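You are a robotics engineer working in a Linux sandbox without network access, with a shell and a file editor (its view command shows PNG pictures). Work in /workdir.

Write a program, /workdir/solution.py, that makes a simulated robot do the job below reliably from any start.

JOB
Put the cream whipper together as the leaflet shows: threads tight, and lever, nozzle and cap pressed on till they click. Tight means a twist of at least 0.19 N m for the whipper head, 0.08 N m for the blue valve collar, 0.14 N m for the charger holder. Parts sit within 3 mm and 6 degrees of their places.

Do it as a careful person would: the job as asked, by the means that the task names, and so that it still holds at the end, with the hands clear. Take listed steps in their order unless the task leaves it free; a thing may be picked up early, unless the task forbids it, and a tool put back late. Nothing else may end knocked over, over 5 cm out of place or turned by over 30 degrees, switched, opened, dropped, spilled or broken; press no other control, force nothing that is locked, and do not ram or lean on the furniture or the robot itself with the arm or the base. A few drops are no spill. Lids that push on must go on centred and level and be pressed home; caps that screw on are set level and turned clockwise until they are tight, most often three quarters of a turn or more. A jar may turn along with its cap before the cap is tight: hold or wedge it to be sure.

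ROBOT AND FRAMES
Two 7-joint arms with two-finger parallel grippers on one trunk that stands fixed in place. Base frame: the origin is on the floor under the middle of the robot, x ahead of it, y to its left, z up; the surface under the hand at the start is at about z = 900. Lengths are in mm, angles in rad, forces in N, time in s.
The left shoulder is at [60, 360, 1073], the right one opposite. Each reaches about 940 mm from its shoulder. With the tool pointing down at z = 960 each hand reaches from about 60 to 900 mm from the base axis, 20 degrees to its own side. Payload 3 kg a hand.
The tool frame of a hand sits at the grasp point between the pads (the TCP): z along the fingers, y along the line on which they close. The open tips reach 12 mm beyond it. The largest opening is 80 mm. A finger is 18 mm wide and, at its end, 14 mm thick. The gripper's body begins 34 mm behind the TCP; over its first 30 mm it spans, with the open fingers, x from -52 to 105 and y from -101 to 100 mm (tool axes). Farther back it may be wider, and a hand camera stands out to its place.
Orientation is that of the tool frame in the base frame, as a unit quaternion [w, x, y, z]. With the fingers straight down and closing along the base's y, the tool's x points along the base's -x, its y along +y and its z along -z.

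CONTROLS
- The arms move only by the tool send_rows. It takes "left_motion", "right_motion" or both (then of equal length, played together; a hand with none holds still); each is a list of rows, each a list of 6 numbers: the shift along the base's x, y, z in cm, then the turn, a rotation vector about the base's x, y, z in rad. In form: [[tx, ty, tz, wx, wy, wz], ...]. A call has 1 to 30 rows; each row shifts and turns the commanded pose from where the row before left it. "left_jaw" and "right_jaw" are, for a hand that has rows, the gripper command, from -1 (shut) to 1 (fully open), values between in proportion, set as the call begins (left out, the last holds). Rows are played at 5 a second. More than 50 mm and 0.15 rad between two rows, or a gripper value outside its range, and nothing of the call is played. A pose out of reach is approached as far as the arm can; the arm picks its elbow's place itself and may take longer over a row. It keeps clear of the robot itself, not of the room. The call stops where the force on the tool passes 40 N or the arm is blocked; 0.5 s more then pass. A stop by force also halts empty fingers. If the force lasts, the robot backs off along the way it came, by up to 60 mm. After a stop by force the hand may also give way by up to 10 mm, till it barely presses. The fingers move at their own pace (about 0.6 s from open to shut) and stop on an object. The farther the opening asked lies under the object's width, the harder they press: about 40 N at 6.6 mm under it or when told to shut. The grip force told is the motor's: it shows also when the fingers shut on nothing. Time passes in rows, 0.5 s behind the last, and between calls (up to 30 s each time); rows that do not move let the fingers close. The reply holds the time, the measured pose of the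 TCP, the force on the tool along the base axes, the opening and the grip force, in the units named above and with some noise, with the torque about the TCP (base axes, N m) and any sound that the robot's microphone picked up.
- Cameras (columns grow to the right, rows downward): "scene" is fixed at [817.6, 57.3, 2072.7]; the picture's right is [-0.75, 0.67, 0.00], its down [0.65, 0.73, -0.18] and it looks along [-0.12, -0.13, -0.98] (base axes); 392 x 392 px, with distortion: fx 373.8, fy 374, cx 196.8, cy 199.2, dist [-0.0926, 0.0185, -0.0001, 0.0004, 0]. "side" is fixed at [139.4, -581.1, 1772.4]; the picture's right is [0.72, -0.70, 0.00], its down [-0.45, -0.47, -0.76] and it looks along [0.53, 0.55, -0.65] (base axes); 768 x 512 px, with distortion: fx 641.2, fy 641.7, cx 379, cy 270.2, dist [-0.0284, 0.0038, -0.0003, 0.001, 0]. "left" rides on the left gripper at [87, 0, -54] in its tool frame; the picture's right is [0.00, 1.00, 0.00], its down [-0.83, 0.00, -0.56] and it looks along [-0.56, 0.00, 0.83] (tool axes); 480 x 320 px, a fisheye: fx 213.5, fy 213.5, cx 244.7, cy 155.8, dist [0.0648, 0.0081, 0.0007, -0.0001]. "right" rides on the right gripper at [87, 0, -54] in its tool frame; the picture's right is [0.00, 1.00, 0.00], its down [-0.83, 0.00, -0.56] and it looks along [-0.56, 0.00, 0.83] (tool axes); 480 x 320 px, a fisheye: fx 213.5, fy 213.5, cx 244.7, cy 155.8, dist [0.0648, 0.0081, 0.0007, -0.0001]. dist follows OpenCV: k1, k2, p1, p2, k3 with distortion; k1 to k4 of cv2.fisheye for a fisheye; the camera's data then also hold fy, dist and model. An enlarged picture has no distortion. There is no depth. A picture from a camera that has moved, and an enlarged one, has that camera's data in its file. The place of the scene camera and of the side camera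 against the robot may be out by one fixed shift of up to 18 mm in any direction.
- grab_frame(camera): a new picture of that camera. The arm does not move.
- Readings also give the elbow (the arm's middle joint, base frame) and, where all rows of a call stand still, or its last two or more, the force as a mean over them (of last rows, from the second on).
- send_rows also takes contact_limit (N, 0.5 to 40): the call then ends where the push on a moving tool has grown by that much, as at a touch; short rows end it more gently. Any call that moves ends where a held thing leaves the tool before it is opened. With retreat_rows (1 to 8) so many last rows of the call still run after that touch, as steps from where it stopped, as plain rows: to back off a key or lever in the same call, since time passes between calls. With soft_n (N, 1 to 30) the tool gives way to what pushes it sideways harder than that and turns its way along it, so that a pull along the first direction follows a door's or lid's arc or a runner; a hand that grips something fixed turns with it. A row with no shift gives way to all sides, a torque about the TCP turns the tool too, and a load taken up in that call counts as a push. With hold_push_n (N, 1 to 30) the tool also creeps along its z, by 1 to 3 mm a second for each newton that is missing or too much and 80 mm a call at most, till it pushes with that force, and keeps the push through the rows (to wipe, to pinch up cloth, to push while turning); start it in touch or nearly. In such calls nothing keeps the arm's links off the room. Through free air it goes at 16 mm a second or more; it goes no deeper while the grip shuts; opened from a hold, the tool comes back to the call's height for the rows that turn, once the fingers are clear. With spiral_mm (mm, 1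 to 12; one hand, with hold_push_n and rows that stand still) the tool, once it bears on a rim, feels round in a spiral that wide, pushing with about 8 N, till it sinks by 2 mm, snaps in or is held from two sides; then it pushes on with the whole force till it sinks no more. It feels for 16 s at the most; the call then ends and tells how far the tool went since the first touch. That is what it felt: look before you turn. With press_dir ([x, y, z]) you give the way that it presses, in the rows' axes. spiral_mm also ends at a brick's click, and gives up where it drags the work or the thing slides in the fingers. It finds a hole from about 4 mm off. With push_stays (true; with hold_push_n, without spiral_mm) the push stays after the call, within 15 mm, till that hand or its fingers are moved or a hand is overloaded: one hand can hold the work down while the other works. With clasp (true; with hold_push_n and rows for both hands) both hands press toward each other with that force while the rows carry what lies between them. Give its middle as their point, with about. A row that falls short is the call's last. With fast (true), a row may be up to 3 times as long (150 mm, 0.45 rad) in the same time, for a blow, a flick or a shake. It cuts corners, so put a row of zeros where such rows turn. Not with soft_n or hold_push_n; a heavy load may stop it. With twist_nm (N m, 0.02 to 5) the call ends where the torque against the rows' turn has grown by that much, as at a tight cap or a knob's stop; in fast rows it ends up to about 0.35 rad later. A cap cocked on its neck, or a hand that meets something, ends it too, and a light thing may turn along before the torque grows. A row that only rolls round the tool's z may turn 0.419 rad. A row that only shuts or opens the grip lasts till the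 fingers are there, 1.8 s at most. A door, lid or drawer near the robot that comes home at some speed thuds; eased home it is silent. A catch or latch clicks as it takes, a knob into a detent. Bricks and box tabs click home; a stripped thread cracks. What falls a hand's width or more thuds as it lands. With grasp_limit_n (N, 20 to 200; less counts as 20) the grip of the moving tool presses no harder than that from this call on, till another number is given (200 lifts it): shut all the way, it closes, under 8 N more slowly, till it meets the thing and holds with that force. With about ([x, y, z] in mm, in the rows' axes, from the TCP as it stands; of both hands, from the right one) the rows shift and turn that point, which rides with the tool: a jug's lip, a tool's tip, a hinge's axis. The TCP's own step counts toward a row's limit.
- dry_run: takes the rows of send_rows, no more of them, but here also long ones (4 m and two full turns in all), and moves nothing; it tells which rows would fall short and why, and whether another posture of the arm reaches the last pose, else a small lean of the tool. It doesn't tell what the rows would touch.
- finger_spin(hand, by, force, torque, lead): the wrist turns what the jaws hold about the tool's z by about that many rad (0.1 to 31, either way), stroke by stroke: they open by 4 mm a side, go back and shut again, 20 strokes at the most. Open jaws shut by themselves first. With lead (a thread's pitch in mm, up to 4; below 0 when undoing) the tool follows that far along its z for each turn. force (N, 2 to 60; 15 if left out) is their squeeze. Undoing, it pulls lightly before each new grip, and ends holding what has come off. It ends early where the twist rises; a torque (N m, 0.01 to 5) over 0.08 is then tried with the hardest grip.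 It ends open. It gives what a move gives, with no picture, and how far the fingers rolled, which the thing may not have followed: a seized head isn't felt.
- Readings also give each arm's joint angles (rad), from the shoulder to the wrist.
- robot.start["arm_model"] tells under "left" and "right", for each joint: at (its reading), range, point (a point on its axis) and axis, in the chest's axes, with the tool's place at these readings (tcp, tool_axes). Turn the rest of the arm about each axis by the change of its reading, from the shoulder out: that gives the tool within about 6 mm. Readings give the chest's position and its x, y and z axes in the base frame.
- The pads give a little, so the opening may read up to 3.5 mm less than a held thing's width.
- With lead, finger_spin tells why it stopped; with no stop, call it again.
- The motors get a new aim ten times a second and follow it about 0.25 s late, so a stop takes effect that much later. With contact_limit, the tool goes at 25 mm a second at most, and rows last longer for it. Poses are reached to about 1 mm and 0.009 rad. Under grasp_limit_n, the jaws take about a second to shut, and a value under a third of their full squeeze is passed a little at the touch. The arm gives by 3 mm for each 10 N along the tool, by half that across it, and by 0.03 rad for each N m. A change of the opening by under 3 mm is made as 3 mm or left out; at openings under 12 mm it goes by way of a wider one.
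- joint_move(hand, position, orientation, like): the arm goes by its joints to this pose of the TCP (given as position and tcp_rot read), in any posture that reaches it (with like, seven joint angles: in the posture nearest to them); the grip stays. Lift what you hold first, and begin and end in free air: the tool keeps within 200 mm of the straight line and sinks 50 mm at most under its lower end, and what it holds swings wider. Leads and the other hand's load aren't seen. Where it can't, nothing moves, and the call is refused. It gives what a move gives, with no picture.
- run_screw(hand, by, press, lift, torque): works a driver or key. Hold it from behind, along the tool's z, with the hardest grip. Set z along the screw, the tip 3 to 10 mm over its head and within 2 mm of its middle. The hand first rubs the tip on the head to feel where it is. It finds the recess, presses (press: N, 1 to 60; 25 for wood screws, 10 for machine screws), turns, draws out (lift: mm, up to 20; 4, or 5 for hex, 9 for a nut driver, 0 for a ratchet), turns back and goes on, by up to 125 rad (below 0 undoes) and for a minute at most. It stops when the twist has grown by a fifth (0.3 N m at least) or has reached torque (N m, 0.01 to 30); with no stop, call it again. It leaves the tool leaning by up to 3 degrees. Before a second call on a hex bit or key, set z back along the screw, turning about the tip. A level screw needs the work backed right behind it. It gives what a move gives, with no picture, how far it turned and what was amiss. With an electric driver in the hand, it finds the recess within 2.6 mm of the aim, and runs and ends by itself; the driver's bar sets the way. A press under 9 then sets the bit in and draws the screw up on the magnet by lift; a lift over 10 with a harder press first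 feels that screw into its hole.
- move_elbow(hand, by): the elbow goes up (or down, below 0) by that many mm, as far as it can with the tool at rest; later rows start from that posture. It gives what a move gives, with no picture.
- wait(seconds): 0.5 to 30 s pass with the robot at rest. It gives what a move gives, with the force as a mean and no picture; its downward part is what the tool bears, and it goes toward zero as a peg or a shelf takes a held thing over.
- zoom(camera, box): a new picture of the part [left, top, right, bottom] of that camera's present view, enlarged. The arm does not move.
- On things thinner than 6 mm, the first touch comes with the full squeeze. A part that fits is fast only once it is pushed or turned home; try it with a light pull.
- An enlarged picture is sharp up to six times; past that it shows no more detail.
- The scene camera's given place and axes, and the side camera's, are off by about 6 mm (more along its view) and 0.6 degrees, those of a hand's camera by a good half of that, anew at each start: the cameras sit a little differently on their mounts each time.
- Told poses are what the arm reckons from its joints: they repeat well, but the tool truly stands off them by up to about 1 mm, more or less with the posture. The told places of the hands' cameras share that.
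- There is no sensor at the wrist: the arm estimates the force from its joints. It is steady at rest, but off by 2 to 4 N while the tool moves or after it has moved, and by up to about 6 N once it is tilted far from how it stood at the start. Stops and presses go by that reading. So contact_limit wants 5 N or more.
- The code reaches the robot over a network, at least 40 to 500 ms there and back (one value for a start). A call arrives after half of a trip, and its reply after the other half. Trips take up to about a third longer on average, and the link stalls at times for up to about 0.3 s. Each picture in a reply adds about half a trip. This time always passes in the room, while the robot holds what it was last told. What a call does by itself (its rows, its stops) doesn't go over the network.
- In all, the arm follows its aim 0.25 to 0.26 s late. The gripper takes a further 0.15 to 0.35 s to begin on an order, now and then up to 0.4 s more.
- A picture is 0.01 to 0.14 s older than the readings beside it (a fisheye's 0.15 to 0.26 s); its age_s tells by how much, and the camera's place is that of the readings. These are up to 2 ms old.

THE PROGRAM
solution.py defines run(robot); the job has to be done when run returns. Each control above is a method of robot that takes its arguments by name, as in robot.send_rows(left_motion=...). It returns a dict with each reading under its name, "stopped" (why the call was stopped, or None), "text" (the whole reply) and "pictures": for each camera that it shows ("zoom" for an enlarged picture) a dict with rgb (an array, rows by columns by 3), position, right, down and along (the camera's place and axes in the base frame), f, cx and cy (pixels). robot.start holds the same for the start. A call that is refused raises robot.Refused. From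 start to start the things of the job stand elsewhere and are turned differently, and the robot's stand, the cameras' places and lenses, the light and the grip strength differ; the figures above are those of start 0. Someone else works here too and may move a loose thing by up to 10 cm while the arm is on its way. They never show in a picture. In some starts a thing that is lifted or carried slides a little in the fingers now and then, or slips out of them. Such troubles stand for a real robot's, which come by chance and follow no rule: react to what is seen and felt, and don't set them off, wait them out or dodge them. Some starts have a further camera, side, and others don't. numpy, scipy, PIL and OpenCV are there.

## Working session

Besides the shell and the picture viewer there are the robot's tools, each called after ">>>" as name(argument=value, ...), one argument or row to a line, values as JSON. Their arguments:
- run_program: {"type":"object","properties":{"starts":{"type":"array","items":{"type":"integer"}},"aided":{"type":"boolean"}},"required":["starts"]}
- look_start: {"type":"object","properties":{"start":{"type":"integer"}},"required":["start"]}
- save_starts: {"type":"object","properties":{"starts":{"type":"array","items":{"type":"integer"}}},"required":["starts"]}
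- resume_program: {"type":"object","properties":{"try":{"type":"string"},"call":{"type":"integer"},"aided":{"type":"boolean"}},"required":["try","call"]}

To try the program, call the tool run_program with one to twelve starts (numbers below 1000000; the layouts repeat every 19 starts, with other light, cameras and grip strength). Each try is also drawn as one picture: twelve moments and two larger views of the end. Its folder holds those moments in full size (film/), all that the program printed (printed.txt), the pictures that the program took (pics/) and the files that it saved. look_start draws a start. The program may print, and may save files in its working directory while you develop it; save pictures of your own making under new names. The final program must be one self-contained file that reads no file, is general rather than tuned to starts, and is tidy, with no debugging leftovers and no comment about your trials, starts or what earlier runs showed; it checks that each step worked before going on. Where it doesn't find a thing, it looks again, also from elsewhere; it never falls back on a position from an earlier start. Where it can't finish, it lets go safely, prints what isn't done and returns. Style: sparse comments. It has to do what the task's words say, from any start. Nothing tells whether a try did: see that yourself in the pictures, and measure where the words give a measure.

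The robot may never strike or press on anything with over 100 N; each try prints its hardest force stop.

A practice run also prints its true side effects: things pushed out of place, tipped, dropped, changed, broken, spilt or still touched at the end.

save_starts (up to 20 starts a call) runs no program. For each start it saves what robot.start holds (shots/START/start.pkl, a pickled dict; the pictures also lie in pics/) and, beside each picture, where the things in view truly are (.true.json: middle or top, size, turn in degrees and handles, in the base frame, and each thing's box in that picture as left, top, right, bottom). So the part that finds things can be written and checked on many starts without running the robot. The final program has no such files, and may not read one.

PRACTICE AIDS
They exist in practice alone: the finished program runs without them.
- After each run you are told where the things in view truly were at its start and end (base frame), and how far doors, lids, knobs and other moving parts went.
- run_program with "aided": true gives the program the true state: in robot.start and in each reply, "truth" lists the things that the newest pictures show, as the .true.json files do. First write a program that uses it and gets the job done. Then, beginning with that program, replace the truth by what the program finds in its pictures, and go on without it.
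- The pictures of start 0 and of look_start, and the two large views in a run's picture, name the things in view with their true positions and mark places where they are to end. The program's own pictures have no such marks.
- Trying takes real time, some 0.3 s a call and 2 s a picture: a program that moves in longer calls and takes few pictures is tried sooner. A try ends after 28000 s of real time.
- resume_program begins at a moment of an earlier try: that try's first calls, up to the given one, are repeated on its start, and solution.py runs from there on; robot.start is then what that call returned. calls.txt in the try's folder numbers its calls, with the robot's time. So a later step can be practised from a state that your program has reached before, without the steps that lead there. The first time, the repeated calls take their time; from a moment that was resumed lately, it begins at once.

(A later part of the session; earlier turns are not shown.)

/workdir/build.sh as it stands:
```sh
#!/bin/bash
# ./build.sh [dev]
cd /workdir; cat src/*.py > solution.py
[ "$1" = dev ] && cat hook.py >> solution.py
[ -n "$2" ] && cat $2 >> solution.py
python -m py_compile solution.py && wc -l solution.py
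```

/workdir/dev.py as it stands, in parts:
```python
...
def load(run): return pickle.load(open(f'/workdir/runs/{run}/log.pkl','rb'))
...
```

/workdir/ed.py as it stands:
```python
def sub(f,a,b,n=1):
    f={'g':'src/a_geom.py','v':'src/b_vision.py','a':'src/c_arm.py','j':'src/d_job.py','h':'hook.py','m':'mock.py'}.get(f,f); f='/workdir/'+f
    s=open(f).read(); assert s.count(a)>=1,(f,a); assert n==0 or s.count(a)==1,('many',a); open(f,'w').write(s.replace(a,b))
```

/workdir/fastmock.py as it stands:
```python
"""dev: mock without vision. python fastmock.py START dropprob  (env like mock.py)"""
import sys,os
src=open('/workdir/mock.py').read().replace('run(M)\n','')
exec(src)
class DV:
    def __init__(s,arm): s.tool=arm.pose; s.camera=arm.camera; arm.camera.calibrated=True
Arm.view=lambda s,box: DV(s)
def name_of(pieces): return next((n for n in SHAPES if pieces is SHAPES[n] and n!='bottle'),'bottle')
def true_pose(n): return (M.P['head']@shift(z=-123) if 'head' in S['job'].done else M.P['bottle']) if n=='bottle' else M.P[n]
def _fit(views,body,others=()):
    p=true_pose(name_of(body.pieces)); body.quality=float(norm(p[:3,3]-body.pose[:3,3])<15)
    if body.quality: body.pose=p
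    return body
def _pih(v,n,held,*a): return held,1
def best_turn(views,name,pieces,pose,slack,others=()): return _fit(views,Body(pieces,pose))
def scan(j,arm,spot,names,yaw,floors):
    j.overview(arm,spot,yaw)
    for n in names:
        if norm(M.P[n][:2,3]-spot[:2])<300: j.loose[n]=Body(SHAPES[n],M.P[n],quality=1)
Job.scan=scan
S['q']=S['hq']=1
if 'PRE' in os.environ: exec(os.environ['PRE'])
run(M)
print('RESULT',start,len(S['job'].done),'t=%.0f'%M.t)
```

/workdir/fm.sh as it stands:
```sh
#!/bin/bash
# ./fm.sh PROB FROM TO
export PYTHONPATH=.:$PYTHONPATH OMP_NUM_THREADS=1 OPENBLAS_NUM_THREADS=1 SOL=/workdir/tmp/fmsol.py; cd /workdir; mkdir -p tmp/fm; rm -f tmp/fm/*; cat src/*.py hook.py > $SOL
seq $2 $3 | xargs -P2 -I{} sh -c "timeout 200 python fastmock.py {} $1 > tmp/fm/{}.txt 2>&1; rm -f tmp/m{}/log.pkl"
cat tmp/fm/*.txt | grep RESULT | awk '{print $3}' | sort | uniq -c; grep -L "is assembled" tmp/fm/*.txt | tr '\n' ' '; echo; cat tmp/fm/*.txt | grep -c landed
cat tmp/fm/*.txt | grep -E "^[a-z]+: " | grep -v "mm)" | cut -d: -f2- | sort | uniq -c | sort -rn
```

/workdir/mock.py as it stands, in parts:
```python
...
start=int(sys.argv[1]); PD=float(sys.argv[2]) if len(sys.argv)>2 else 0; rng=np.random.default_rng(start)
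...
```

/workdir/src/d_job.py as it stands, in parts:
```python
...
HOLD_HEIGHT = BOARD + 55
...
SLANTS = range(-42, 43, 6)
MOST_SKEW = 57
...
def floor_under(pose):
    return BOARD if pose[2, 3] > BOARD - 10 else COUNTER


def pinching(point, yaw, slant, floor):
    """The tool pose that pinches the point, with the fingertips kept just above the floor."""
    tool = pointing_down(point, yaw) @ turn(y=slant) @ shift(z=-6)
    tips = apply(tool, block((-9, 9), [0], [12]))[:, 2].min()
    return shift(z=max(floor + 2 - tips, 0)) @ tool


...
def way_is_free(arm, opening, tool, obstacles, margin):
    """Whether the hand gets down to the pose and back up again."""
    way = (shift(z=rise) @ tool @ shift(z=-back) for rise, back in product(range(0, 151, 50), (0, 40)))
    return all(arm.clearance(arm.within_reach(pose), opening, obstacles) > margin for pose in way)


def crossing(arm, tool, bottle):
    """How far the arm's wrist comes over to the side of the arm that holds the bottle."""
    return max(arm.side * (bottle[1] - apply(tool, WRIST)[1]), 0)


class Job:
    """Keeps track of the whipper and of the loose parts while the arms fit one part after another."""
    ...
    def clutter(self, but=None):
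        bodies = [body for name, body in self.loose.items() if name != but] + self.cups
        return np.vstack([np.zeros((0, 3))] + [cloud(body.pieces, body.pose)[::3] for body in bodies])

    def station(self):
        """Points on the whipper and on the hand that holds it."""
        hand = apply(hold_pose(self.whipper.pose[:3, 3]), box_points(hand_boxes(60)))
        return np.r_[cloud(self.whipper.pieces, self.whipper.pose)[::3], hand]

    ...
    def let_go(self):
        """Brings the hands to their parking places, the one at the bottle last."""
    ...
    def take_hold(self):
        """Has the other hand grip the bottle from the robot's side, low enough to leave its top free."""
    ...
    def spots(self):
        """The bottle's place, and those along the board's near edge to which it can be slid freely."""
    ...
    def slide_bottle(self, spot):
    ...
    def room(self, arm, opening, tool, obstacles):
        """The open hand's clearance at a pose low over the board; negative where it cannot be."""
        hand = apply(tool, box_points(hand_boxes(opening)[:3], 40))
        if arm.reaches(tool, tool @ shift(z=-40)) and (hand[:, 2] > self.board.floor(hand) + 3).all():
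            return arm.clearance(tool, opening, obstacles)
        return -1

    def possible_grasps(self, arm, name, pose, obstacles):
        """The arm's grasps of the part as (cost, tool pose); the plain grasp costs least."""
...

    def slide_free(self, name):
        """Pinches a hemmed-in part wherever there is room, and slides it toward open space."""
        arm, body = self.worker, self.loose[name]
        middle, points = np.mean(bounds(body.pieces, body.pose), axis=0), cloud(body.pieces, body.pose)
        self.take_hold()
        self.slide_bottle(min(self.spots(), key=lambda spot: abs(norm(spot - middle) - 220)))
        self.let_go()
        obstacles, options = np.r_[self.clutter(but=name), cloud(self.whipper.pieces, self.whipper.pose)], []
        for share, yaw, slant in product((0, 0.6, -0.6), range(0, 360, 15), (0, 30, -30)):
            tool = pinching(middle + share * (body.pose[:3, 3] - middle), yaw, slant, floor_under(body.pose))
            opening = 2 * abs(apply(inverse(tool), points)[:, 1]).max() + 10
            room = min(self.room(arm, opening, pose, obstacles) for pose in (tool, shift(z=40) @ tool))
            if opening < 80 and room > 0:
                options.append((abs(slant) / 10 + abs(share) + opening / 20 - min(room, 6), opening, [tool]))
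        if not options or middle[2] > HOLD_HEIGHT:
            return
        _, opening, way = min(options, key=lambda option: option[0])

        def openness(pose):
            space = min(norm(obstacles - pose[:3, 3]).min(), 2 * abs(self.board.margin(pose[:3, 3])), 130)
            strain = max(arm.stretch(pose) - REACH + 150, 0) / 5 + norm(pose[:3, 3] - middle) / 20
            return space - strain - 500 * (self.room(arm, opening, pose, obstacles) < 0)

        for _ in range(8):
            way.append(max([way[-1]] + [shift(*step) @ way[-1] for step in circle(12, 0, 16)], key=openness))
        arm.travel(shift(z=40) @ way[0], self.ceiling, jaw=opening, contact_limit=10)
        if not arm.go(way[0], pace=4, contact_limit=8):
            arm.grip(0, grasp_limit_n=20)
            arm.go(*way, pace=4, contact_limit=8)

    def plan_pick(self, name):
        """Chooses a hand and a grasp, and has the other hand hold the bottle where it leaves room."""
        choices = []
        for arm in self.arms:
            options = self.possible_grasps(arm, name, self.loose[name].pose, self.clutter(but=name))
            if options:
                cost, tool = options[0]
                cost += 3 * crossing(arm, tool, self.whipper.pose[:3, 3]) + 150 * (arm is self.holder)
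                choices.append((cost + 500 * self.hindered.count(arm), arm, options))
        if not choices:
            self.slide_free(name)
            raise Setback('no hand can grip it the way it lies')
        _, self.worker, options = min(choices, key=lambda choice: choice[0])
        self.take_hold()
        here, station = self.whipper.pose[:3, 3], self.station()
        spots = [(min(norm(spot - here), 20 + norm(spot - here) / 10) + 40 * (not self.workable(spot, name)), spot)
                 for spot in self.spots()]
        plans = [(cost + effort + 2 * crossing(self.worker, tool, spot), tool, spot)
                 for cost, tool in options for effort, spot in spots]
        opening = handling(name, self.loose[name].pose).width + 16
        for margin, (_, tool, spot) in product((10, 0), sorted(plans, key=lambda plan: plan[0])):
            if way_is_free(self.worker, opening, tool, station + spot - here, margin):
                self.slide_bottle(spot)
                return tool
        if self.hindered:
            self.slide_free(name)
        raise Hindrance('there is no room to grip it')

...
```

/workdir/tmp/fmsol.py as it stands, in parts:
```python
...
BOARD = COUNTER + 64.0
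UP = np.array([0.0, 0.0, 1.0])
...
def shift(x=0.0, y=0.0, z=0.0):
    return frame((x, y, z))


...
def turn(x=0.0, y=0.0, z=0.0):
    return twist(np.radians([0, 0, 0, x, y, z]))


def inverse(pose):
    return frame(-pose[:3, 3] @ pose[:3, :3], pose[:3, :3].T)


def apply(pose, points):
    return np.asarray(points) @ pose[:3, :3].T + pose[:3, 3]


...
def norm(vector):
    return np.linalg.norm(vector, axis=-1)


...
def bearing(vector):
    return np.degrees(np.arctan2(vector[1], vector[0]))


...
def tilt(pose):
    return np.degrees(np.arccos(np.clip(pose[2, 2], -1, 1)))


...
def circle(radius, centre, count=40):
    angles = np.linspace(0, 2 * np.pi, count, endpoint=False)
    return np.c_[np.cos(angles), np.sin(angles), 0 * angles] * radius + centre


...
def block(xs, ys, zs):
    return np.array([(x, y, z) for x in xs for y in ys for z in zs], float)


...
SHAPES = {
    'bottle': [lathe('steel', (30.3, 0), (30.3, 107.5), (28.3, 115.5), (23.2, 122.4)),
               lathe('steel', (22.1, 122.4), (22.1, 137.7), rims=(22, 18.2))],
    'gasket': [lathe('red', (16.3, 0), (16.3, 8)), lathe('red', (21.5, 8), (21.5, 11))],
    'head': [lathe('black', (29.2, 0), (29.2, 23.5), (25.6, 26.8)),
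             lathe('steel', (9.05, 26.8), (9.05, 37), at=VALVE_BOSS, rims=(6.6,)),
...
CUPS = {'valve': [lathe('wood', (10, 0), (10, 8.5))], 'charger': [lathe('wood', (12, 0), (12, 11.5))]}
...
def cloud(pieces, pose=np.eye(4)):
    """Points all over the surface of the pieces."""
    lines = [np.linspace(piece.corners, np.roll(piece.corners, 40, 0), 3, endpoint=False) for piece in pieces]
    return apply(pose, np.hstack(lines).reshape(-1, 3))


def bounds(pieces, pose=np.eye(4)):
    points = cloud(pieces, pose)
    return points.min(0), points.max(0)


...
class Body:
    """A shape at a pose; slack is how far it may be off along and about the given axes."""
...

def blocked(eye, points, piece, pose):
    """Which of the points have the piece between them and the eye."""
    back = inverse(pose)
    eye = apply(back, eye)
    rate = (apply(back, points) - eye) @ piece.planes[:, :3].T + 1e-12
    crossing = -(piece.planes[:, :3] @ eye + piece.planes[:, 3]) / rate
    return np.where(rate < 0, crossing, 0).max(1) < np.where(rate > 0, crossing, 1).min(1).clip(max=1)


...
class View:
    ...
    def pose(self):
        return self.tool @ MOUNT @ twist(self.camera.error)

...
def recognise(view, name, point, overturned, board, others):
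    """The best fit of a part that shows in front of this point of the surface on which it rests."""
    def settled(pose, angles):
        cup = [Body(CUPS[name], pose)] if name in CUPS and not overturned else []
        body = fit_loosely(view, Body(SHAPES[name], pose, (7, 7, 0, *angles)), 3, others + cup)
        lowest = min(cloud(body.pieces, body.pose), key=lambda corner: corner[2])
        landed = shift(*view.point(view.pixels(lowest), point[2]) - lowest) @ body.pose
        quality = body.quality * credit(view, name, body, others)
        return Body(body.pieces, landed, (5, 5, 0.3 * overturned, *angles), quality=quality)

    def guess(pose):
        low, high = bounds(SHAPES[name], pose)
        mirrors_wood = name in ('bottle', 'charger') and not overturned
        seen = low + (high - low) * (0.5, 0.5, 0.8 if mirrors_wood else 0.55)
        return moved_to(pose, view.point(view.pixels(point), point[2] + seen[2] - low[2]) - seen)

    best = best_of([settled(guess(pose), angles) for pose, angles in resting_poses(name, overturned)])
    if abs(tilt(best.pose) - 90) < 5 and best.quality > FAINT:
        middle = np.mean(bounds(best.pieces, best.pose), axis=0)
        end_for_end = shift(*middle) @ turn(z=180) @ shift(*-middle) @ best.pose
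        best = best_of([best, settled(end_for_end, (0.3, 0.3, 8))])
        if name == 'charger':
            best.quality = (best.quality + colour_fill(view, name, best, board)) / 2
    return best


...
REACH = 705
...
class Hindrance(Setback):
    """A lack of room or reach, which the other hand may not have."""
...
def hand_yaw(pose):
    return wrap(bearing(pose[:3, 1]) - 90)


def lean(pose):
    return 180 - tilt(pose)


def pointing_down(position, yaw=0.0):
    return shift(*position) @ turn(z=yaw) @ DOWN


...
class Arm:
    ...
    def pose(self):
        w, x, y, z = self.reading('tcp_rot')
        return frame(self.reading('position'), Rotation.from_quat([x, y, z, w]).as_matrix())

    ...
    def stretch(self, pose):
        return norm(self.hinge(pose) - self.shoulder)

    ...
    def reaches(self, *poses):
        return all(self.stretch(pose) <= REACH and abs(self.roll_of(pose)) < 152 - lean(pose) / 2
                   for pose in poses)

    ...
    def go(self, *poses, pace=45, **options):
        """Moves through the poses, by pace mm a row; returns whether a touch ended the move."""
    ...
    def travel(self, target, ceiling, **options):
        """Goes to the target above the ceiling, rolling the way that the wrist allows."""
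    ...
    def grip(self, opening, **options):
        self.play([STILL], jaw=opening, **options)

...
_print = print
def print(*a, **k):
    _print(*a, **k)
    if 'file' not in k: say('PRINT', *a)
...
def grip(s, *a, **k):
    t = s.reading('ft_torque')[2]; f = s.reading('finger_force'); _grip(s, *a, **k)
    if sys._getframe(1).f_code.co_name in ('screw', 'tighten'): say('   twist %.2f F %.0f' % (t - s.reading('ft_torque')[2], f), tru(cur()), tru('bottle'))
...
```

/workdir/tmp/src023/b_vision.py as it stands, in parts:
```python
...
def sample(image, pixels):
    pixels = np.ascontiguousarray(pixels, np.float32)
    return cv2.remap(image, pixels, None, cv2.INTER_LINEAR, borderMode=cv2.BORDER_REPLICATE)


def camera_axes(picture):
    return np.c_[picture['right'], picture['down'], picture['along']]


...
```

```bash
cd /workdir && grep -A14 "collar is not in" tmp/m378/log.txt | cut -c1-170; grep "gripped collar\|cleared" tmp/m378/log.txt | tail -8 | cut -c1-150
```

```text
 234.6 PRINT collar: the collar is not in the fingers
 234.6 trouble [ 667.1   87.6 1183.6] | collar 686,72,964 y6 t90
 237.2 cleared | collar 686,72,964 y6 t90
 243.2 PLAN collar left yaw -83 lean 24 bottle [ 579. -142.] | bottle 578,-141,964 y0 t0
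 251.0 inspect left q1.00 err [0. 0. 0.] dyaw 0.0 cam [0. 0. 0. 0. 0. 0.]
 262.8 gripped collar q1.00 skew 66 err [0. 0. 0.] tilt 90/true 90 o 24.0 30
 264.4 PRINT collar: it has to be gripped from another side
 264.4 trouble [ 686.9   69.4 1007. ] | collar 686,72,988 y6 t90
 274.6     set_down/go [654.   68.  981.6] F [0. 0. 0.] o 24.0 30 | collar 657,68,963 y-90 t90
 277.2 cleared | collar 657,68,964 y-179 t90
 286.0 PLAN collar left yaw 0 lean 24 bottle [ 579. -142.] | bottle 578,-141,964 y0 t0
 294.8 gripped collar q1.00 skew 66 err [ 0. -0.  0.] tilt 90/true 90 o 24.0 30
 296.4 PRINT collar: it has to be gripped from another side
 296.4 trouble [ 654.   68. 1007.] | collar 657,68,988 y172 t90
 303.8     set_down/go [654.   68.  981.6] F [0. 0. 0.] o 24.0 30 | collar 657,68,963 y171 t90
 493.6 gripped collar q1.00 skew 66 err [ 0. -0. -0.] tilt 90/true 90 o 24.0 30
 505.2 cleared | collar 657,68,964 y179 t90
 517.0 gripped collar q1.00 skew 66 err [ 0. -0.  0.] tilt 90/true 90 o 24.0 30
 528.6 cleared | collar 657,68,964 y179 t90
 546.2 gripped collar q1.00 skew 66 err [ 0.  0. -0.] tilt 90/true 90 o 24.0 30
 557.8 cleared | collar 657,67,964 y179 t90
 575.4 gripped collar q1.00 skew 66 err [ 0.  0. -0.] tilt 90/true 90 o 24.0 30
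 587.0 cleared | collar 657,68,964 y179 t90
```

View /workdir/start0/pics/000_right.png

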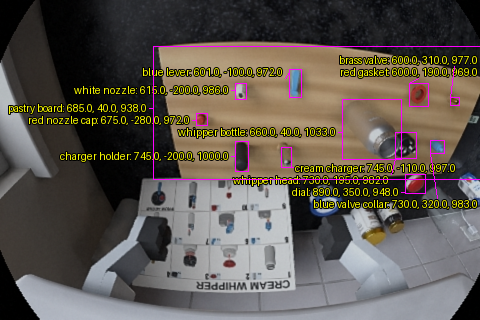

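```bash
cd /workdir && export PYTHONPATH=.:$PYTHONPATH OMP_NUM_THREADS=1 OPENBLAS_NUM_THREADS=1; ./build.sh dev; cat > tmp/pre2.py <<'EOF'
_pp=Job.plan_pick
def pp(j,n):
    r=_pp(j,n)
    if n=='collar':
      for arm in j.arms:
        opts=j.possible_grasps(arm,n,j.loose[n].pose,j.clutter(but=n))
        _print('DBG',arm.name,len(j.spots()),[(round(c),round(hand_yaw(t)),round(lean(t)),[way_is_free(arm,41,t,j.station(),m) for m in (10,0)]) for c,t in opts][:4])
    return r
Job.plan_pick=pp
EOF
PRE="$(cat tmp/pre2.py)" python fastmock.py 378 0.2 | grep DBG | head -8
python - <<'EOF'
import pickle,numpy as np,cv2
exec(open('src/a_geom.py').read()+open('src/b_vision.py').read())
ims=[]
for s in (0,4,8,10):
    st=pickle.load(open(f'shots/{s}/start.pkl','rb')); p=st['pictures']['scene']
    xs,ys=np.mgrid[0:1000:2,-500:500:2]; g=np.dstack([xs,ys,0*xs+900]); l=(g-p['position'])@camera_axes(p); u=l[...,:2]/l[...,2:]; r2=(u**2).sum(-1,keepdims=True); u=u*(1+p['dist'][0]*r2+p['dist'][1]*r2**2)*p['f']+(p['cx'],p['cy'])
    im=(255*(sample(p['rgb'],u)/255)**.5).astype(np.uint8); im[::50]=(255,0,0); ims.append(im)
cv2.imwrite('tmp/m.png',cv2.resize(np.hstack(ims),None,fx=.7,fy=.7)[...,::-1])
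EOF
```

```text
1537 solution.py
DBG left 22 [(0, 0, 0, [True, True]), (3, 15, 0, [True, True]), (3, -15, 0, [True, True]), (6, 30, 0, [True, True])]
DBG right 22 [(390, -150, 36, [False, False]), (393, -165, 36, [False, True]), (450, -150, 42, [False, False]), (453, -165, 42, [False, False])]
DBG left 22 [(1117, -83, 30, [False, False]), (1177, -83, 24, [True, True]), (1237, -83, 18, [True, True]), (1297, -83, 12, [True, True])]
DBG right 22 [(1179, 97, 24, [False, False]), (1239, 97, 18, [False, False]), (1299, 97, 12, [False, False]), (1359, 97, 6, [False, True])]
DBG left 22 [(507, -180, 42, [False, True]), (567, -180, 36, [False, True]), (1127, -180, 30, [False, True]), (1169, 0, 24, [True, True])]
DBG right 22 [(507, -180, 42, [False, False]), (567, -180, 36, [False, False]), (1127, -180, 30, [False, True]), (1169, 0, 24, [False, True])]
DBG left 22 [(507, -180, 42, [False, True]), (567, -180, 36, [False, True]), (1127, -180, 30, [False, True]), (1169, 0, 24, [True, True])]
DBG right 22 [(507, -180, 42, [False, False]), (567, -180, 36, [False, False]), (1127, -180, 30, [False, True]), (1169, 0, 24, [False, True])]
```

View /workdir/tmp/m.png

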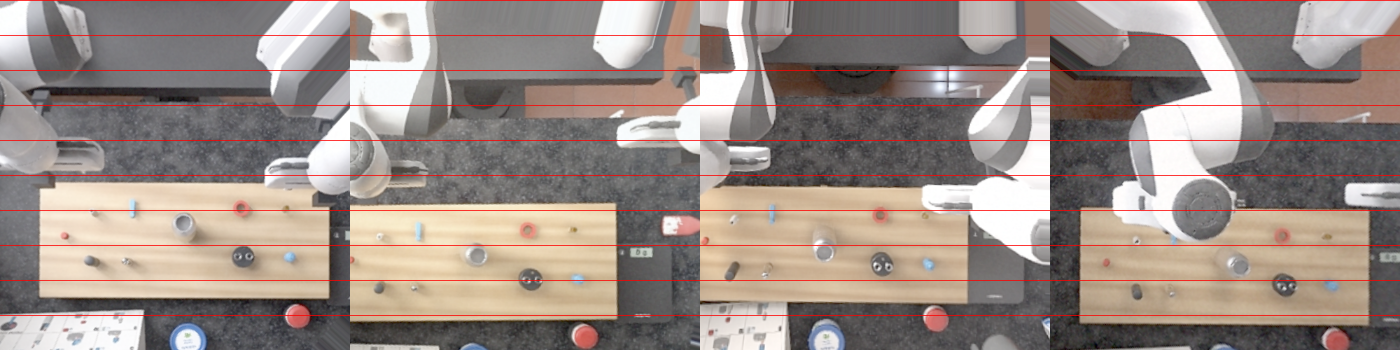

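```bash
cd /workdir && export PYTHONPATH=.:$PYTHONPATH OMP_NUM_THREADS=1 OPENBLAS_NUM_THREADS=1; python - <<'EOF'
from ed import sub
sub('j','2 * abs(self.board.margin(pose[:3, 3])), 130)','abs(self.board.margin(pose[:3, 3])), 130)')
sub('j','''        plans = [(cost + effort + 2 * crossing(self.worker, tool, spot), tool, spot)
                 for cost, tool in options for effort, spot in spots]''','''        plans = [(cost + effort + 2 * crossing(self.worker, tool, spot) - 45 * margin, tool, spot, margin)
                 for cost, tool in options for effort, spot in spots for margin in (10, 0)]''')
sub('j','for margin, (_, tool, spot) in product((10, 0), sorted(plans, key=lambda plan: plan[0])):','for _, tool, spot, margin in sorted(plans, key=lambda plan: plan[0]):')
EOF
timeout 575 ./fm.sh 0.2 360 405
```

```text
      1 5
      1 6
     44 9
tmp/fm/375.txt tmp/fm/405.txt 
98
     41  it has to be gripped from another side
     33  no hand can grip it the way it lies
     18  the nozzle is not in the fingers
     17  the cap is not in the fingers
     16  the holder is not in the fingers
     12  the charger is not in the fingers
      9  the lever is not in the fingers
      9  the collar is not in the fingers
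      6  the head is not in the fingers
      4  the gasket is not in the fingers
      3  the valve is not in the fingers
```

```bash
cd /workdir && for s in 375 405; do echo "== $s"; grep -v "mm)\|WARN hands" tmp/fm/$s.txt | uniq -c | cut -c1-170 | tail -6; grep slide_free tmp/m$s/log.txt | head -4 | cut -c1-150; done; for f in tmp/fm/*.txt; do a=$(grep -c "landed" $f); b=$(grep -c "not in the fingers" $f); [ $b -gt $a ] && echo $f $a $b; done;  cat tmp/fm/*.txt | grep WARN | grep -v "hands left head\|hands right head\|face_lever" | cut -c1-170 | head -20
```

```text
== 375
      1 landed holder [505.7 -54.7 913.5] tilt 90.0 dir -65 bottle [623. -62.]
      1 holder: the holder is not in the fingers
     13 holder: no hand can grip it the way it lies
      1 Stopped: the holder could not be found or fitted.
      1 Not fitted: holder, nozzle, cap.
      1 RESULT 375 6 t=1032
 533.8 slide_free [ 430. -400. 1260.] yaw 0 80.0 | holder 521,-87,900 y25 t90 | bottle 623,57,964 y-60 t0
 575.0 slide_free [ 430. -400. 1260.] yaw 0 80.0 | holder 521,-87,900 y25 t90 | bottle 623,58,964 y-60 t0
 616.2 slide_free [ 430. -400. 1260.] yaw 0 80.0 | holder 521,-87,900 y25 t90 | bottle 623,58,964 y-60 t0
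 657.4 slide_free [ 430. -400. 1260.] yaw 0 80.0 | holder 521,-87,900 y25 t90 | bottle 623,58,964 y-60 t0
== 405
      1 landed charger [ 804.3 -194.9  973. ] tilt 90.0 dir -166 bottle [575. -37.]
      1 charger: the charger is not in the fingers
     13 charger: no hand can grip it the way it lies
      1 Stopped: the charger could not be found or fitted.
      1 Not fitted: charger, holder, nozzle, cap.
      1 RESULT 405 5 t=965
 456.5 slide_free [ 430. -400. 1260.] yaw 0 80.0 | charger 772,-202,964 y-75 t90 | bottle 575,-112,964 y0 t0
 498.5 slide_free [ 430. -400. 1260.] yaw 0 80.0 | charger 772,-202,964 y-75 t90 | bottle 575,-112,964 y0 t0
 540.5 slide_free [ 430. -400. 1260.] yaw 0 80.0 | charger 772,-202,964 y-75 t90 | bottle 575,-112,964 y0 t0
 582.5 slide_free [ 430. -400. 1260.] yaw 0 80.0 | charger 772,-202,964 y-75 t90 | bottle 575,-112,964 y0 t0
WARN hit holder holder [395.1  39.6 918.6] ['set_down', 'set_down']
WARN hit holder holder [ 388.9 -125.   918.6] ['set_down', 'set_down']
WARN hit cap cap [ 675.  -330.   986.3] ['set_down', 'set_down']
WARN hands left gasket [ 577.1  -91.4 1115.8] -1.9194425815567229 -39.51328363201779 ['attempt', 'fasten']
```

```bash
cd /workdir && cat > tmp/pre3.py <<'EOF'
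_add=Job.add
def add(j,n):
    if n in ('valve','collar','charger','holder','nozzle','cap','lever'):
        d=rng.uniform(0,360); R=turn(z=d)@(turn(y=90) if n!='lever' else turn(x=90)); lo,hi=bounds(SHAPES[n],R); c=M.P[n][:3,3]
        if rng.random()<.3 and n in CUPS: R=R@turn(x=180)@shift(z=-bounds(SHAPES[n])[1][2])
        M.P[n]=shift(*(c+apply(turn(z=d),(rng.uniform(13,25),0,0)))[:2],964-lo[2])@R; _print('landed',n,M.P[n][:3,3]-c,'dir %.0f'%bearing(M.P[n][:3,2])); j.loose[n]=Body(SHAPES[n],M.P[n],quality=1)
    _add(j,n)
Job.add=add
EOF
export PRE="$(cat tmp/pre3.py)"; timeout 575 ./fm.sh 0 410 433
```

```text
      1 3
      5 5
     18 9
tmp/fm/412.txt tmp/fm/416.txt tmp/fm/418.txt tmp/fm/419.txt tmp/fm/423.txt tmp/fm/424.txt 
148
     85  it has to be gripped from another side
     82  no hand can grip it the way it lies
     17  the hand has no room to set it on
```

```bash
cd /workdir && for s in 412 416 418 419 423 424; do echo "== $s $((s%19))"; grep -v "mm)\|WARN hands" tmp/fm/$s.txt | uniq -c | cut -c1-170 | tail -6 | head -3; grep slide_free tmp/m$s/log.txt | tail -1 | cut -c1-150; done; grep -h "landed charger" tmp/fm/*.txt | wc -l; grep -c "no room to set" tmp/fm/*.txt | grep -v ":0"; cat tmp/fm/*.txt | grep WARN | grep -v "hands left head\|hands right head\|face_lever" | cut -c1-170 | head -20
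```

```text
== 412 13
      1 landed valve [-17.1 -17.4   6. ] dir -134
      1 landed collar [-2.3 13.3 12.5] dir 100
     14 collar: the hand has no room to set it on
== 416 17
      1 released lever tilt 24 fall -0 [602.8  68.  973.6] yaw 0 lean 30
      1 landed charger [ -7.  -12.7   9. ] dir -119
     14 charger: no hand can grip it the way it lies
1177.4 slide_free [ 430.  400. 1260.] yaw 0 80.0 | charger 722,-251,964 y-118 t90 | bottle 578,-82,964 y0 t0
== 418 0
      1 released lever tilt 30 fall -0 [ 610.4 -280.   973.9] yaw 0 lean 30
      1 landed charger [  4.9 -12.4   9. ] dir -68
     14 charger: no hand can grip it the way it lies
1051.0 slide_free [ 430. -400. 1260.] yaw 0 80.0 | charger 762,-152,964 y-68 t90 | bottle 584,-25,964 y0 t0
== 419 1
      1 released lever tilt 30 fall -0 [ 604.  -209.7  973.8] yaw 0 lean 30
      1 landed charger [ 17.6 -17.5   9. ] dir -45
     14 charger: no hand can grip it the way it lies
1023.0 slide_free [ 430. -400. 1260.] yaw 0 80.0 | charger 785,-250,964 y-44 t90 | bottle 580,-179,964 y0 t0
== 423 5
      1 released lever tilt 42 fall -0 [ 649.5 -238.   974. ] yaw -0 lean 30
      1 landed charger [19.2 -5.9  9. ] dir -17
     14 charger: no hand can grip it the way it lies
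1098.6 slide_free [ 430. -400. 1260.] yaw 0 80.0 | charger 845,-325,964 y-16 t90 | bottle 627,-222,963 y-60 t0
== 424 6
      1 released lever tilt 18 fall -0 [ 599.  -142.   973.3] yaw 0 lean 30
      1 landed charger [ 15.6 -15.3   9. ] dir -44
     14 charger: no hand can grip it the way it lies
1034.6 slide_free [ 430. -400. 1260.] yaw -0 80.0 | charger 784,-248,964 y-44 t90 | bottle 575,-187,964 y0 t0
23
tmp/fm/412.txt:14
tmp/fm/426.txt:1
tmp/fm/431.txt:2
WARN hit head valve [ 571.1  -96.3 1137.3] ['attempt', 'fasten']
WARN hit head valve [ 569.5  -40.2 1137.3] ['attempt', 'fasten']
WARN hit head valve [ 569.5  -99.2 1137.3] ['attempt', 'fasten']
WARN hit head valve [ 573.5  -92.2 1137.3] ['attempt', 'fasten']
```

```bash
cd /workdir && for s in 412 426 431; do grep -B3 "no room to set" tmp/m$s/log.txt | head -9 | cut -c1-170; echo; done
```

```text
 284.8 PLAN collar left yaw -80 lean 30 bottle [623. -17.] | bottle 622,-16,964 y-60 t0
 290.8 inspect left q1.00 err [0. 0. 0.] dyaw 0.0 cam [0. 0. 0. 0. 0. 0.]
 302.6 gripped collar q1.00 skew 60 err [ 0.  0. -0.] tilt 90/true 90 o 24.0 30
 304.2 PRINT collar: the hand has no room to set it on
--
 314.4 cleared | collar 773,152,964 y99 t90
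 319.2 PLAN collar left yaw -80 lean 30 bottle [623. -17.] | bottle 622,-16,964 y-60 t0
 329.8 gripped collar q1.00 skew 60 err [ 0.  0. -0.] tilt 90/true 90 o 24.0 30
 331.4 PRINT collar: the hand has no room to set it on

 184.8 read_head q1.00 err [0. 0. 0.] dyaw 0.0 | head 573,-97,1086 y179 t0
 184.8 PLAN valve left yaw -33 lean 30 bottle [573.6 -97.9] | bottle 573,-97,964 y0 t0
 193.8 gripped valve q1.00 skew 60 err [-0.  0. -0.] tilt 90/true 90 o 11.0 30
 195.4 PRINT valve: the hand has no room to set it on

 213.0 read_head q1.00 err [0. 0. 0.] dyaw 0.0 | head 622,-31,1086 y-179 t0
 213.0 PLAN valve left yaw -101 lean 30 bottle [623. -32.] | bottle 622,-31,964 y-60 t0
 222.2 gripped valve q1.00 skew 60 err [ 0. -0.  0.] tilt 90/true 90 o 11.0 30
 223.8 PRINT valve: the hand has no room to set it on
--
 234.0 cleared | valve 655,138,964 y78 t90
 239.4 PLAN valve left yaw -101 lean 30 bottle [623. -32.] | bottle 622,-31,964 y-60 t0
 250.4 gripped valve q1.00 skew 60 err [0. 0. 0.] tilt 90/true 90 o 11.0 30
 252.0 PRINT valve: the hand has no room to set it on
```

```bash
cd /workdir && export PYTHONPATH=.:$PYTHONPATH; python - <<'EOF'
from ed import sub
sub('j',"(8 if name == 'lever' else MOST_SKEW + 4):","(8 if name == 'lever' else MOST_SKEW + 4 * (not self.hindered)):")
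sub('j',"range(0, 360, 15), (0, 30, -30)):","range(0, 360, 15), SLANTS[1::3]):")
EOF
export PRE="$(cat tmp/pre3.py)"; timeout 575 ./fm.sh 0 410 433
```

```text
      1 3
      5 5
     18 9
tmp/fm/412.txt tmp/fm/416.txt tmp/fm/418.txt tmp/fm/419.txt tmp/fm/423.txt tmp/fm/424.txt 
148
     98  it has to be gripped from another side
     79  no hand can grip it the way it lies
      3  the hand has no room to set it on
      1  there is no room to turn it round
```

```bash
cd /workdir && grep -A22 "no room to set" tmp/m412/log.txt | tail -20 | cut -c1-150; for s in 416 418 419 423 424; do echo "== $s $((s%19))"; grep slide_free tmp/m$s/log.txt | head -3 | cut -c1-150; done
```

```text
 314.4 cleared | collar 773,152,964 y99 t90
 319.2 PLAN collar left yaw -80 lean 30 bottle [623. -17.] | bottle 622,-16,964 y-60 t0
 329.8 gripped collar q1.00 skew 60 err [ 0.  0. -0.] tilt 90/true 90 o 24.0 30
 331.4 PRINT collar: it has to be gripped from another side
 331.4 trouble [ 772.8  156.6 1006.7] | collar 773,152,989 y83 t90
 339.0     set_down/go [818.  148.  983.6] F [0. 0. 0.] o 24.0 30 | collar 817,144,963 y89 t84
 341.6 cleared | collar 817,144,964 y89 t90
 346.6 PLAN collar left yaw -90 lean 30 bottle [623. -17.] | bottle 622,-16,964 y-60 t0
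 357.4 gripped collar q1.00 skew 60 err [ 0.  0. -0.] tilt 90/true 90 o 24.0 30
 359.0 PRINT collar: it has to be gripped from another side
 359.0 trouble [ 818.   148.6 1006.7] | collar 817,144,989 y110 t90
 366.6     set_down/go [818.  148.  983.7] F [0. 0. 0.] o 24.0 30 | collar 817,144,963 y90 t84
 369.2 cleared | collar 817,144,964 y89 t90
 374.2 PLAN collar left yaw -90 lean 30 bottle [623. -17.] | bottle 622,-16,964 y-60 t0
 385.0 gripped collar q1.00 skew 60 err [ 0.  0. -0.] tilt 90/true 90 o 24.0 30
 386.6 PRINT collar: it has to be gripped from another side
 386.6 trouble [ 818.   148.6 1006.7] | collar 817,144,989 y100 t90
 394.2     set_down/go [818.  148.  983.7] F [0. 0. 0.] o 24.0 30 | collar 817,144,963 y90 t84
 396.8 cleared | collar 817,144,964 y89 t90
 401.8 PLAN collar left yaw -90 lean 30 bottle [623. -17.] | bottle 622,-16,964 y-60 t0
== 416 17
 602.8 slide_free [ 430.  400. 1260.] yaw 0 80.0 | charger 722,-251,964 y-118 t90 | bottle 578,-82,964 y0 t0
 647.0 slide_free [ 430.  400. 1260.] yaw 0 80.0 | charger 722,-251,964 y-118 t90 | bottle 578,-82,964 y0 t0
 691.2 slide_free [ 430.  400. 1260.] yaw 0 80.0 | charger 722,-251,964 y-118 t90 | bottle 578,-82,964 y0 t0
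== 418 0
 507.6 slide_free [ 430. -400. 1260.] yaw 0 80.0 | charger 762,-152,964 y-68 t90 | bottle 584,-25,964 y0 t0
 549.4 slide_free [ 430. -400. 1260.] yaw 0 80.0 | charger 762,-152,964 y-68 t90 | bottle 584,-25,964 y0 t0
 591.2 slide_free [ 430. -400. 1260.] yaw 0 80.0 | charger 762,-152,964 y-68 t90 | bottle 584,-25,964 y0 t0
== 419 1
 474.4 slide_free [ 430. -400. 1260.] yaw 0 80.0 | charger 785,-250,964 y-44 t90 | bottle 580,-179,964 y0 t0
 516.6 slide_free [ 430. -400. 1260.] yaw 0 80.0 | charger 785,-250,964 y-44 t90 | bottle 580,-179,964 y0 t0
 558.8 slide_free [ 430. -400. 1260.] yaw 0 80.0 | charger 785,-250,964 y-44 t90 | bottle 580,-179,964 y0 t0
== 423 5
 537.0 slide_free [ 430. -400. 1260.] yaw 0 80.0 | charger 845,-325,964 y-16 t90 | bottle 627,-223,963 y-60 t0
 580.2 slide_free [ 430. -400. 1260.] yaw 0 80.0 | charger 845,-325,964 y-16 t90 | bottle 627,-223,963 y-60 t0
 623.4 slide_free [ 430. -400. 1260.] yaw 0 80.0 | charger 845,-325,964 y-16 t90 | bottle 627,-222,963 y-60 t0
== 424 6
 486.0 slide_free [ 430. -400. 1260.] yaw -0 80.0 | charger 784,-248,964 y-44 t90 | bottle 575,-187,964 y0 t0
 528.2 slide_free [ 430. -400. 1260.] yaw -0 80.0 | charger 784,-248,964 y-44 t90 | bottle 575,-187,964 y0 t0
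 570.4 slide_free [ 430. -400. 1260.] yaw -0 80.0 | charger 784,-248,964 y-44 t90 | bottle 575,-187,964 y0 t0
```

```bash
cd /workdir && export PYTHONPATH=.:$PYTHONPATH OMP_NUM_THREADS=1 OPENBLAS_NUM_THREADS=1; python - <<'EOF'
from ed import sub
sub('j',"< max(MOST_SKEW, tilt(pose) - 36):","< MOST_SKEW + tilt(pose) - 90:")
EOF
cat > tmp/t1.py <<'EOF'
import glob,pickle,types
exec(''.join(open(f).read() for f in sorted(glob.glob('src/*.py'))))
R=types.SimpleNamespace(start=pickle.load(open('shots/0/start.pkl','rb')))
j=Job(R)
j.loose={n:Body(SHAPES[n],shift(*p,964)) for n,p in dict(holder=(745,-200),nozzle=(615,-200),cap=(675,-280)).items()}
j.cups=[Body(CUPS['charger'],shift(745,-110,964))]
obs=j.clutter()
for d in range(-165,-14,15):
  for flip in (0,1):
    pose=shift(745,-110,973)@turn(z=d)@shift(18)@turn(y=90)@(turn(x=180)@shift(z=-65.6) if flip else np.eye(4))
    pts=cloud(SHAPES['charger'],pose); mid=np.mean(bounds(SHAPES['charger'],pose),0); out=[]
    for arm in j.arms:
      for share,yaw,slant in product((0,.6,-.6),range(0,360,15),SLANTS[1::3]):
        tool=pinching(mid+share*(pose[:3,3]-mid),yaw,slant,BOARD); l=apply(inverse(tool),pts)
        o1=2*abs(l[:,1]).max()+10
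        r=[j.room(arm,o1,p,obs) for p in (tool,shift(z=40)@tool)]
        if o1<80 and min(r)>0: out.append((arm.name[0],share,yaw,slant,round(min(r))))
    print(d,flip,len(out),out[:3])
EOF
python tmp/t1.py
```

```text
-165 0 32 [('l', 0, 135, 18, 2), ('l', 0, 180, 18, 9), ('l', 0, 195, 36, 4)]
-165 1 38 [('l', 0, 135, 18, 4), ('l', 0, 150, 18, 2), ('l', 0, 150, 36, 1)]
-150 0 21 [('l', 0, 180, 18, 6), ('l', 0, 195, 36, 3), ('l', 0, 270, -18, 4)]
-150 1 21 [('l', 0, 180, 18, 6), ('l', 0, 195, 36, 4), ('l', 0, 270, -18, 3)]
-135 0 11 [('l', 0, 165, 18, 0), ('l', 0, 180, 36, 1), ('l', 0, 285, -18, 4)]
-135 1 11 [('l', 0, 165, 18, 1), ('l', 0, 180, 36, 1), ('l', 0, 285, -18, 3)]
-120 0 10 [('l', 0, 180, 36, 3), ('l', 0, 300, -18, 3), ('r', 0, 90, 36, 8)]
-120 1 10 [('l', 0, 180, 36, 2), ('l', 0, 300, -18, 2), ('r', 0, 90, 36, 8)]
-105 0 7 [('r', 0, 90, 36, 5), ('r', 0, 105, 36, 8), ('r', 0, 120, 36, 8)]
-105 1 7 [('r', 0, 90, 36, 5), ('r', 0, 105, 36, 7), ('r', 0, 120, 36, 10)]
-90 0 8 [('r', 0, 90, 36, 4), ('r', 0, 105, 36, 5), ('r', 0, 120, 36, 6)]
-90 1 8 [('r', 0, 90, 36, 4), ('r', 0, 105, 36, 5), ('r', 0, 120, 36, 6)]
-75 0 6 [('r', 0, 105, 36, 4), ('r', 0, 120, 36, 3), ('r', 0.6, 105, 36, 9)]
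-75 1 7 [('r', 0, 105, 36, 4), ('r', 0, 120, 36, 3), ('r', -0.6, 105, 36, 8)]
-60 0 7 [('r', 0, 105, 36, 5), ('r', 0, 120, 36, 4), ('r', 0.6, 105, 36, 8)]
-60 1 7 [('r', 0, 105, 36, 5), ('r', 0, 120, 36, 4), ('r', -0.6, 105, 36, 8)]
-45 0 8 [('r', 0, 105, 18, 5), ('r', 0, 105, 36, 8), ('r', 0, 120, 36, 5)]
-45 1 8 [('r', 0, 105, 18, 5), ('r', 0, 105, 36, 8), ('r', 0, 120, 36, 5)]
-30 0 8 [('r', 0, 15, 0, 5), ('r', 0, 90, 0, 1), ('r', 0, 120, 36, 7)]
-30 1 8 [('r', 0, 15, 0, 6), ('r', 0, 90, 0, 2), ('r', 0, 120, 36, 8)]
-15 0 4 [('r', 0, 120, 18, 3), ('r', 0, 120, 36, 10), ('r', 0.6, 135, 36, 10)]
-15 1 5 [('r', 0, 120, 18, 5), ('r', 0, 120, 36, 8), ('r', 0.6, 15, -18, 9)]
```

```bash
cd /workdir && export PYTHONPATH=.:$PYTHONPATH OMP_NUM_THREADS=1 OPENBLAS_NUM_THREADS=1; python - <<'EOF'
from ed import sub
s=open('src/d_job.py').read()
a=s.index('    def slide_free(self, name):'); b=s.index('    def plan_pick(self, name):')
new='''    def any_pinch(self, body, obstacles):
        """An opening and a tool pose at which the working hand gets some hold of the body."""
        points, middle, options = cloud(body.pieces, body.pose), middle_of(body), []
        for share, yaw, slant in product((0, 0.6, -0.6), range(0, 360, 15), SLANTS[1::3]):
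            tool = pinching(middle + share * (body.pose[:3, 3] - middle), yaw, slant, floor_under(body.pose))
            opening = 2 * abs(apply(inverse(tool), points)[:, 1]).max() + 10
            room = min(self.room(self.worker, opening, pose, obstacles) for pose in (tool, shift(z=40) @ tool))
            if opening < 80 and room > 0:
                options.append((abs(slant) / 10 + abs(share) + opening / 20 - min(room, 6), opening, tool))
        if not options or middle[2] > HOLD_HEIGHT:
            raise Hindrance('it is hemmed in')
        return min(options, key=lambda option: option[0])[1:]

    def slide_free(self, name):
        """Moves the bottle aside, and slides a part that cannot be picked up toward open space."""
        middle = middle_of(self.loose[name])
        arm = min(self.arms, key=lambda arm: norm(middle - arm.shoulder) + 500 * self.hindered.count(arm))
        self.worker = arm
        self.take_hold()
        self.slide_bottle(min(self.spots(),
                              key=lambda spot: abs(abs(spot[1] - middle[1]) - 200) + arm.side * spot[1] / 5))
        self.let_go()
        obstacles = np.r_[self.clutter(but=name), cloud(self.whipper.pieces, self.whipper.pose)]
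        opening, *way = self.any_pinch(self.loose[name], obstacles)

        def openness(pose):
            space = min(norm(obstacles - pose[:3, 3]).min(), abs(self.board.margin(pose[:3, 3])), 130)
            strain = max(arm.stretch(pose) - REACH + 150, 0) / 5 + norm(pose[:3, 3] - middle) / 20
            return space - strain - 500 * (self.room(arm, opening, pose, obstacles) < 0)

        for _ in range(8):
            way.append(max([way[-1]] + [shift(*step) @ way[-1] for step in circle(12, 0, 16)], key=openness))
        arm.travel(shift(z=40) @ way[0], self.ceiling, jaw=opening, contact_limit=10)
        if not arm.go(way[0], pace=4, contact_limit=8):
            arm.grip(0, grasp_limit_n=20)
            arm.go(*way, pace=4, contact_limit=8)

'''
open('src/d_job.py','w').write(s[:a]+new+s[b:])
sub('v','''def blocked(eye''','''def middle_of(body):
    return np.mean(bounds(body.pieces, body.pose), axis=0)


def blocked(eye''')
sub('v','middle = np.mean(bounds(best.pieces, best.pose), axis=0)','middle = middle_of(best)')
EOF
export PRE="$(cat tmp/pre3.py)"; timeout 575 ./fm.sh 0 410 433
```

```text
      1 3
      2 5
     21 9
tmp/fm/412.txt tmp/fm/419.txt tmp/fm/424.txt 
157
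    103  it has to be gripped from another side
     39  no hand can grip it the way it lies
      6  it is hemmed in
      3  the hand has no room to set it on
      1  there is no room to turn it round
```

```bash
cd /workdir; grep -A22 "no room to set" tmp/m412/log.txt | tail -9 | cut -c1-150; for s in 419 424; do echo "== $s $((s%19))"; grep "slide_free\|PRINT charger" tmp/m$s/log.txt | head -7 | cut -c1-150; done
```

```text
 366.6     set_down/go [818.  148.  983.7] F [0. 0. 0.] o 24.0 30 | collar 817,144,963 y90 t84
 369.2 cleared | collar 817,144,964 y89 t90
 374.2 PLAN collar left yaw -90 lean 30 bottle [623. -17.] | bottle 622,-16,964 y-60 t0
 385.0 gripped collar q1.00 skew 60 err [ 0.  0. -0.] tilt 90/true 90 o 24.0 30
 386.6 PRINT collar: it has to be gripped from another side
 386.6 trouble [ 818.   148.6 1006.7] | collar 817,144,989 y100 t90
 394.2     set_down/go [818.  148.  983.7] F [0. 0. 0.] o 24.0 30 | collar 817,144,963 y90 t84
 396.8 cleared | collar 817,144,964 y89 t90
 401.8 PLAN collar left yaw -90 lean 30 bottle [623. -17.] | bottle 622,-16,964 y-60 t0
== 419 1
 487.4 slide_free [ 797.7 -214.9  980.2] yaw 120 17.6 | charger 810,-231,964 y8 t90 | bottle 578,-44,964 y0 t0
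 487.4 PRINT charger: no hand can grip it the way it lies
 547.4 slide_free [ 798.4 -243.6  979. ] yaw 0 38.2 | charger 798,-241,964 y-32 t90 | bottle 578,-29,964 y0 t0
 547.4 PRINT charger: no hand can grip it the way it lies
 603.8 slide_free [ 798.3 -241.8  979. ] yaw 90 38.3 | charger 796,-241,964 y54 t89 | bottle 578,-44,964 y0 t0
 603.8 PRINT charger: no hand can grip it the way it lies
 659.2 slide_free [ 796.5 -241.6  979. ] yaw 90 38.3 | charger 794,-241,964 y54 t89 | bottle 578,-44,964 y0 t0
== 424 6
 498.8 slide_free [ 798.1 -215.9  980.2] yaw 120 17.8 | charger 810,-232,964 y7 t90 | bottle 575,-51,964 y0 t0
 498.8 PRINT charger: no hand can grip it the way it lies
 558.8 slide_free [ 798.8 -244.5  979. ] yaw 0 38.1 | charger 798,-242,964 y-32 t90 | bottle 575,-37,964 y0 t0
 558.8 PRINT charger: no hand can grip it the way it lies
 612.2 slide_free [ 790.2 -249.3  980.2] yaw 90 39.9 | charger 787,-250,964 y-40 t90 | bottle 575,-36,964 y0 t0
 612.2 PRINT charger: no hand can grip it the way it lies
 673.0 slide_free [ 792.3 -222.4  980.2] yaw 120 17.8 | charger 805,-239,964 y-7 t90 | bottle 575,-52,964 y0 t0
```

```bash
cd /workdir && export PYTHONPATH=.:$PYTHONPATH OMP_NUM_THREADS=1 OPENBLAS_NUM_THREADS=1; python - <<'EOF'
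from ed import sub
sub('j','''                options = self.possible_grasps(arm, name, pose, obstacles)
                if options and lean(inverse(options[0][1]) @ pose) < MOST_SKEW + tilt(pose) - 90:
''','''                options = self.possible_grasps(arm, name, pose, obstacles)
                if sum(lean(inverse(grasp) @ pose) < MOST_SKEW + tilt(pose) - 90 for _, grasp in options) > 1:
''')
EOF
export PRE="$(cat tmp/pre3.py)"; timeout 575 ./fm.sh 0 410 433
```

```text
      5 3
      2 5
     17 9
tmp/fm/412.txt tmp/fm/413.txt tmp/fm/419.txt tmp/fm/422.txt tmp/fm/424.txt tmp/fm/431.txt tmp/fm/432.txt 
137
     70  there is no room to turn it round
     69  it has to be gripped from another side
     35  no hand can grip it the way it lies
      6  it is hemmed in
      3  the hand has no room to set it on
```

```bash
cd /workdir && export PYTHONPATH=.:$PYTHONPATH OMP_NUM_THREADS=1 OPENBLAS_NUM_THREADS=1; ./build.sh dev; cat tmp/pre3.py > tmp/pre4.py; cat >> tmp/pre4.py <<'EOF'
_bp=Job.better_place
def bp(j,n):
    if n!='collar': return _bp(j,n)
    arm, obstacles = j.worker, np.r_[j.clutter(), j.station()]
    grid = block(*(np.arange(70 - half, half - 69, 30) for half in j.board.half), [0])
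    spots = sorted(apply(j.board.pose, grid), key=lambda spot: norm(spot - arm.shoulder) / 5 - min(norm(obstacles - spot).min(), 140))
    _print('DBG',j.board.pose[:2,3],j.board.half,j.whipper.pose[:2,3],lean(arm.held),np.round(spots[:30:3])[:,:2].tolist())
    for spot in spots[:30:5]:
        r=[]
        for d in range(0,360,30):
            pose=shift(*spot+12.5*UP)@turn(z=d)@turn(y=90); o=j.possible_grasps(arm,n,pose,obstacles); r.append(round(lean(inverse(o[0][1])@pose)) if o else None)
        _print('DBG',spot,r)
    sys.exit()
Job.better_place=bp
EOF
for s in 412 413; do PRE="$(cat tmp/pre4.py)" python fastmock.py $s 0 | grep DBG; done
```

```text
1548 solution.py
DBG [ 730. -158.] [162. 394.] [623. -17.] 59.999999999999986 [[818.0, 148.0], [788.0, 28.0], [818.0, 58.0], [788.0, 88.0], [788.0, -62.0], [758.0, -122.0], [758.0, -152.0], [818.0, -92.0], [758.0, -92.0], [758.0, 58.0]]
DBG [818. 148. 964.] [102, 102, 108, 48, 60, 66, 66, 72, 78, 108, 102, 102]
DBG [818.  88. 964.] [102, None, None, 66, 66, 66, None, None, None, 114, 108, 102]
DBG [788.  -2. 964.] [None, None, None, 66, None, None, None, None, None, 114, None, None]
DBG [ 758. -122.  964.] [None, None, None, None, None, None, None, None, None, None, None, None]
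DBG [ 788. -122.  964.] [None, None, None, None, None, None, None, None, None, None, None, None]
DBG [758. 148. 964.] [90, 84, 60, 48, 60, 66, 66, 78, 84, 84, 84, 90]
DBG [ 726. -162.] [158. 390.] [623. -17.] 96.0 [[788.0, 148.0], [788.0, 118.0], [788.0, -62.0], [758.0, -122.0], [788.0, -122.0], [758.0, 148.0], [728.0, -122.0], [758.0, 118.0], [758.0, -2.0], [758.0, -182.0]]
DBG [788. 148. 964.] [96, 90, 84, 48, 60, 66, 66, 78, 84, 84, 90, 96]
DBG [788.  -2. 964.] [None, None, None, 66, None, None, None, None, None, 114, None, None]
DBG [788. -92. 964.] [None, None, None, None, None, None, None, None, None, None, None, None]
DBG [758. 148. 964.] [90, 84, 60, 48, 60, 66, 66, 78, 84, 84, 84, 90]
DBG [ 698. -152.  964.] [None, None, None, None, None, None, None, None, None, None, None, None]
DBG [ 698. -182.  964.] [None, None, None, None, None, None, None, None, None, None, None, None]
```

```bash
cd /workdir && export PYTHONPATH=.:$PYTHONPATH OMP_NUM_THREADS=1 OPENBLAS_NUM_THREADS=1; python - <<'EOF'
from ed import sub
sub('j','''        spots = sorted(apply(self.board.pose, grid),
''','''        spots = sorted((spot for spot in apply(self.board.pose, grid) if arm.reaches(pointing_down(spot))),
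''')
sub('j','spots[:30], range(0, 360, 30)):','spots[:30], range(0, 360, 15)):')
EOF
export PRE="$(cat tmp/pre3.py)"; timeout 575 ./fm.sh 0 410 433
```

```text
      5 5
     19 9
tmp/fm/412.txt tmp/fm/419.txt tmp/fm/424.txt tmp/fm/425.txt tmp/fm/431.txt 
153
     87  it has to be gripped from another side
     51  no hand can grip it the way it lies
     34  it is hemmed in
      4  the hand has no room to set it on
```

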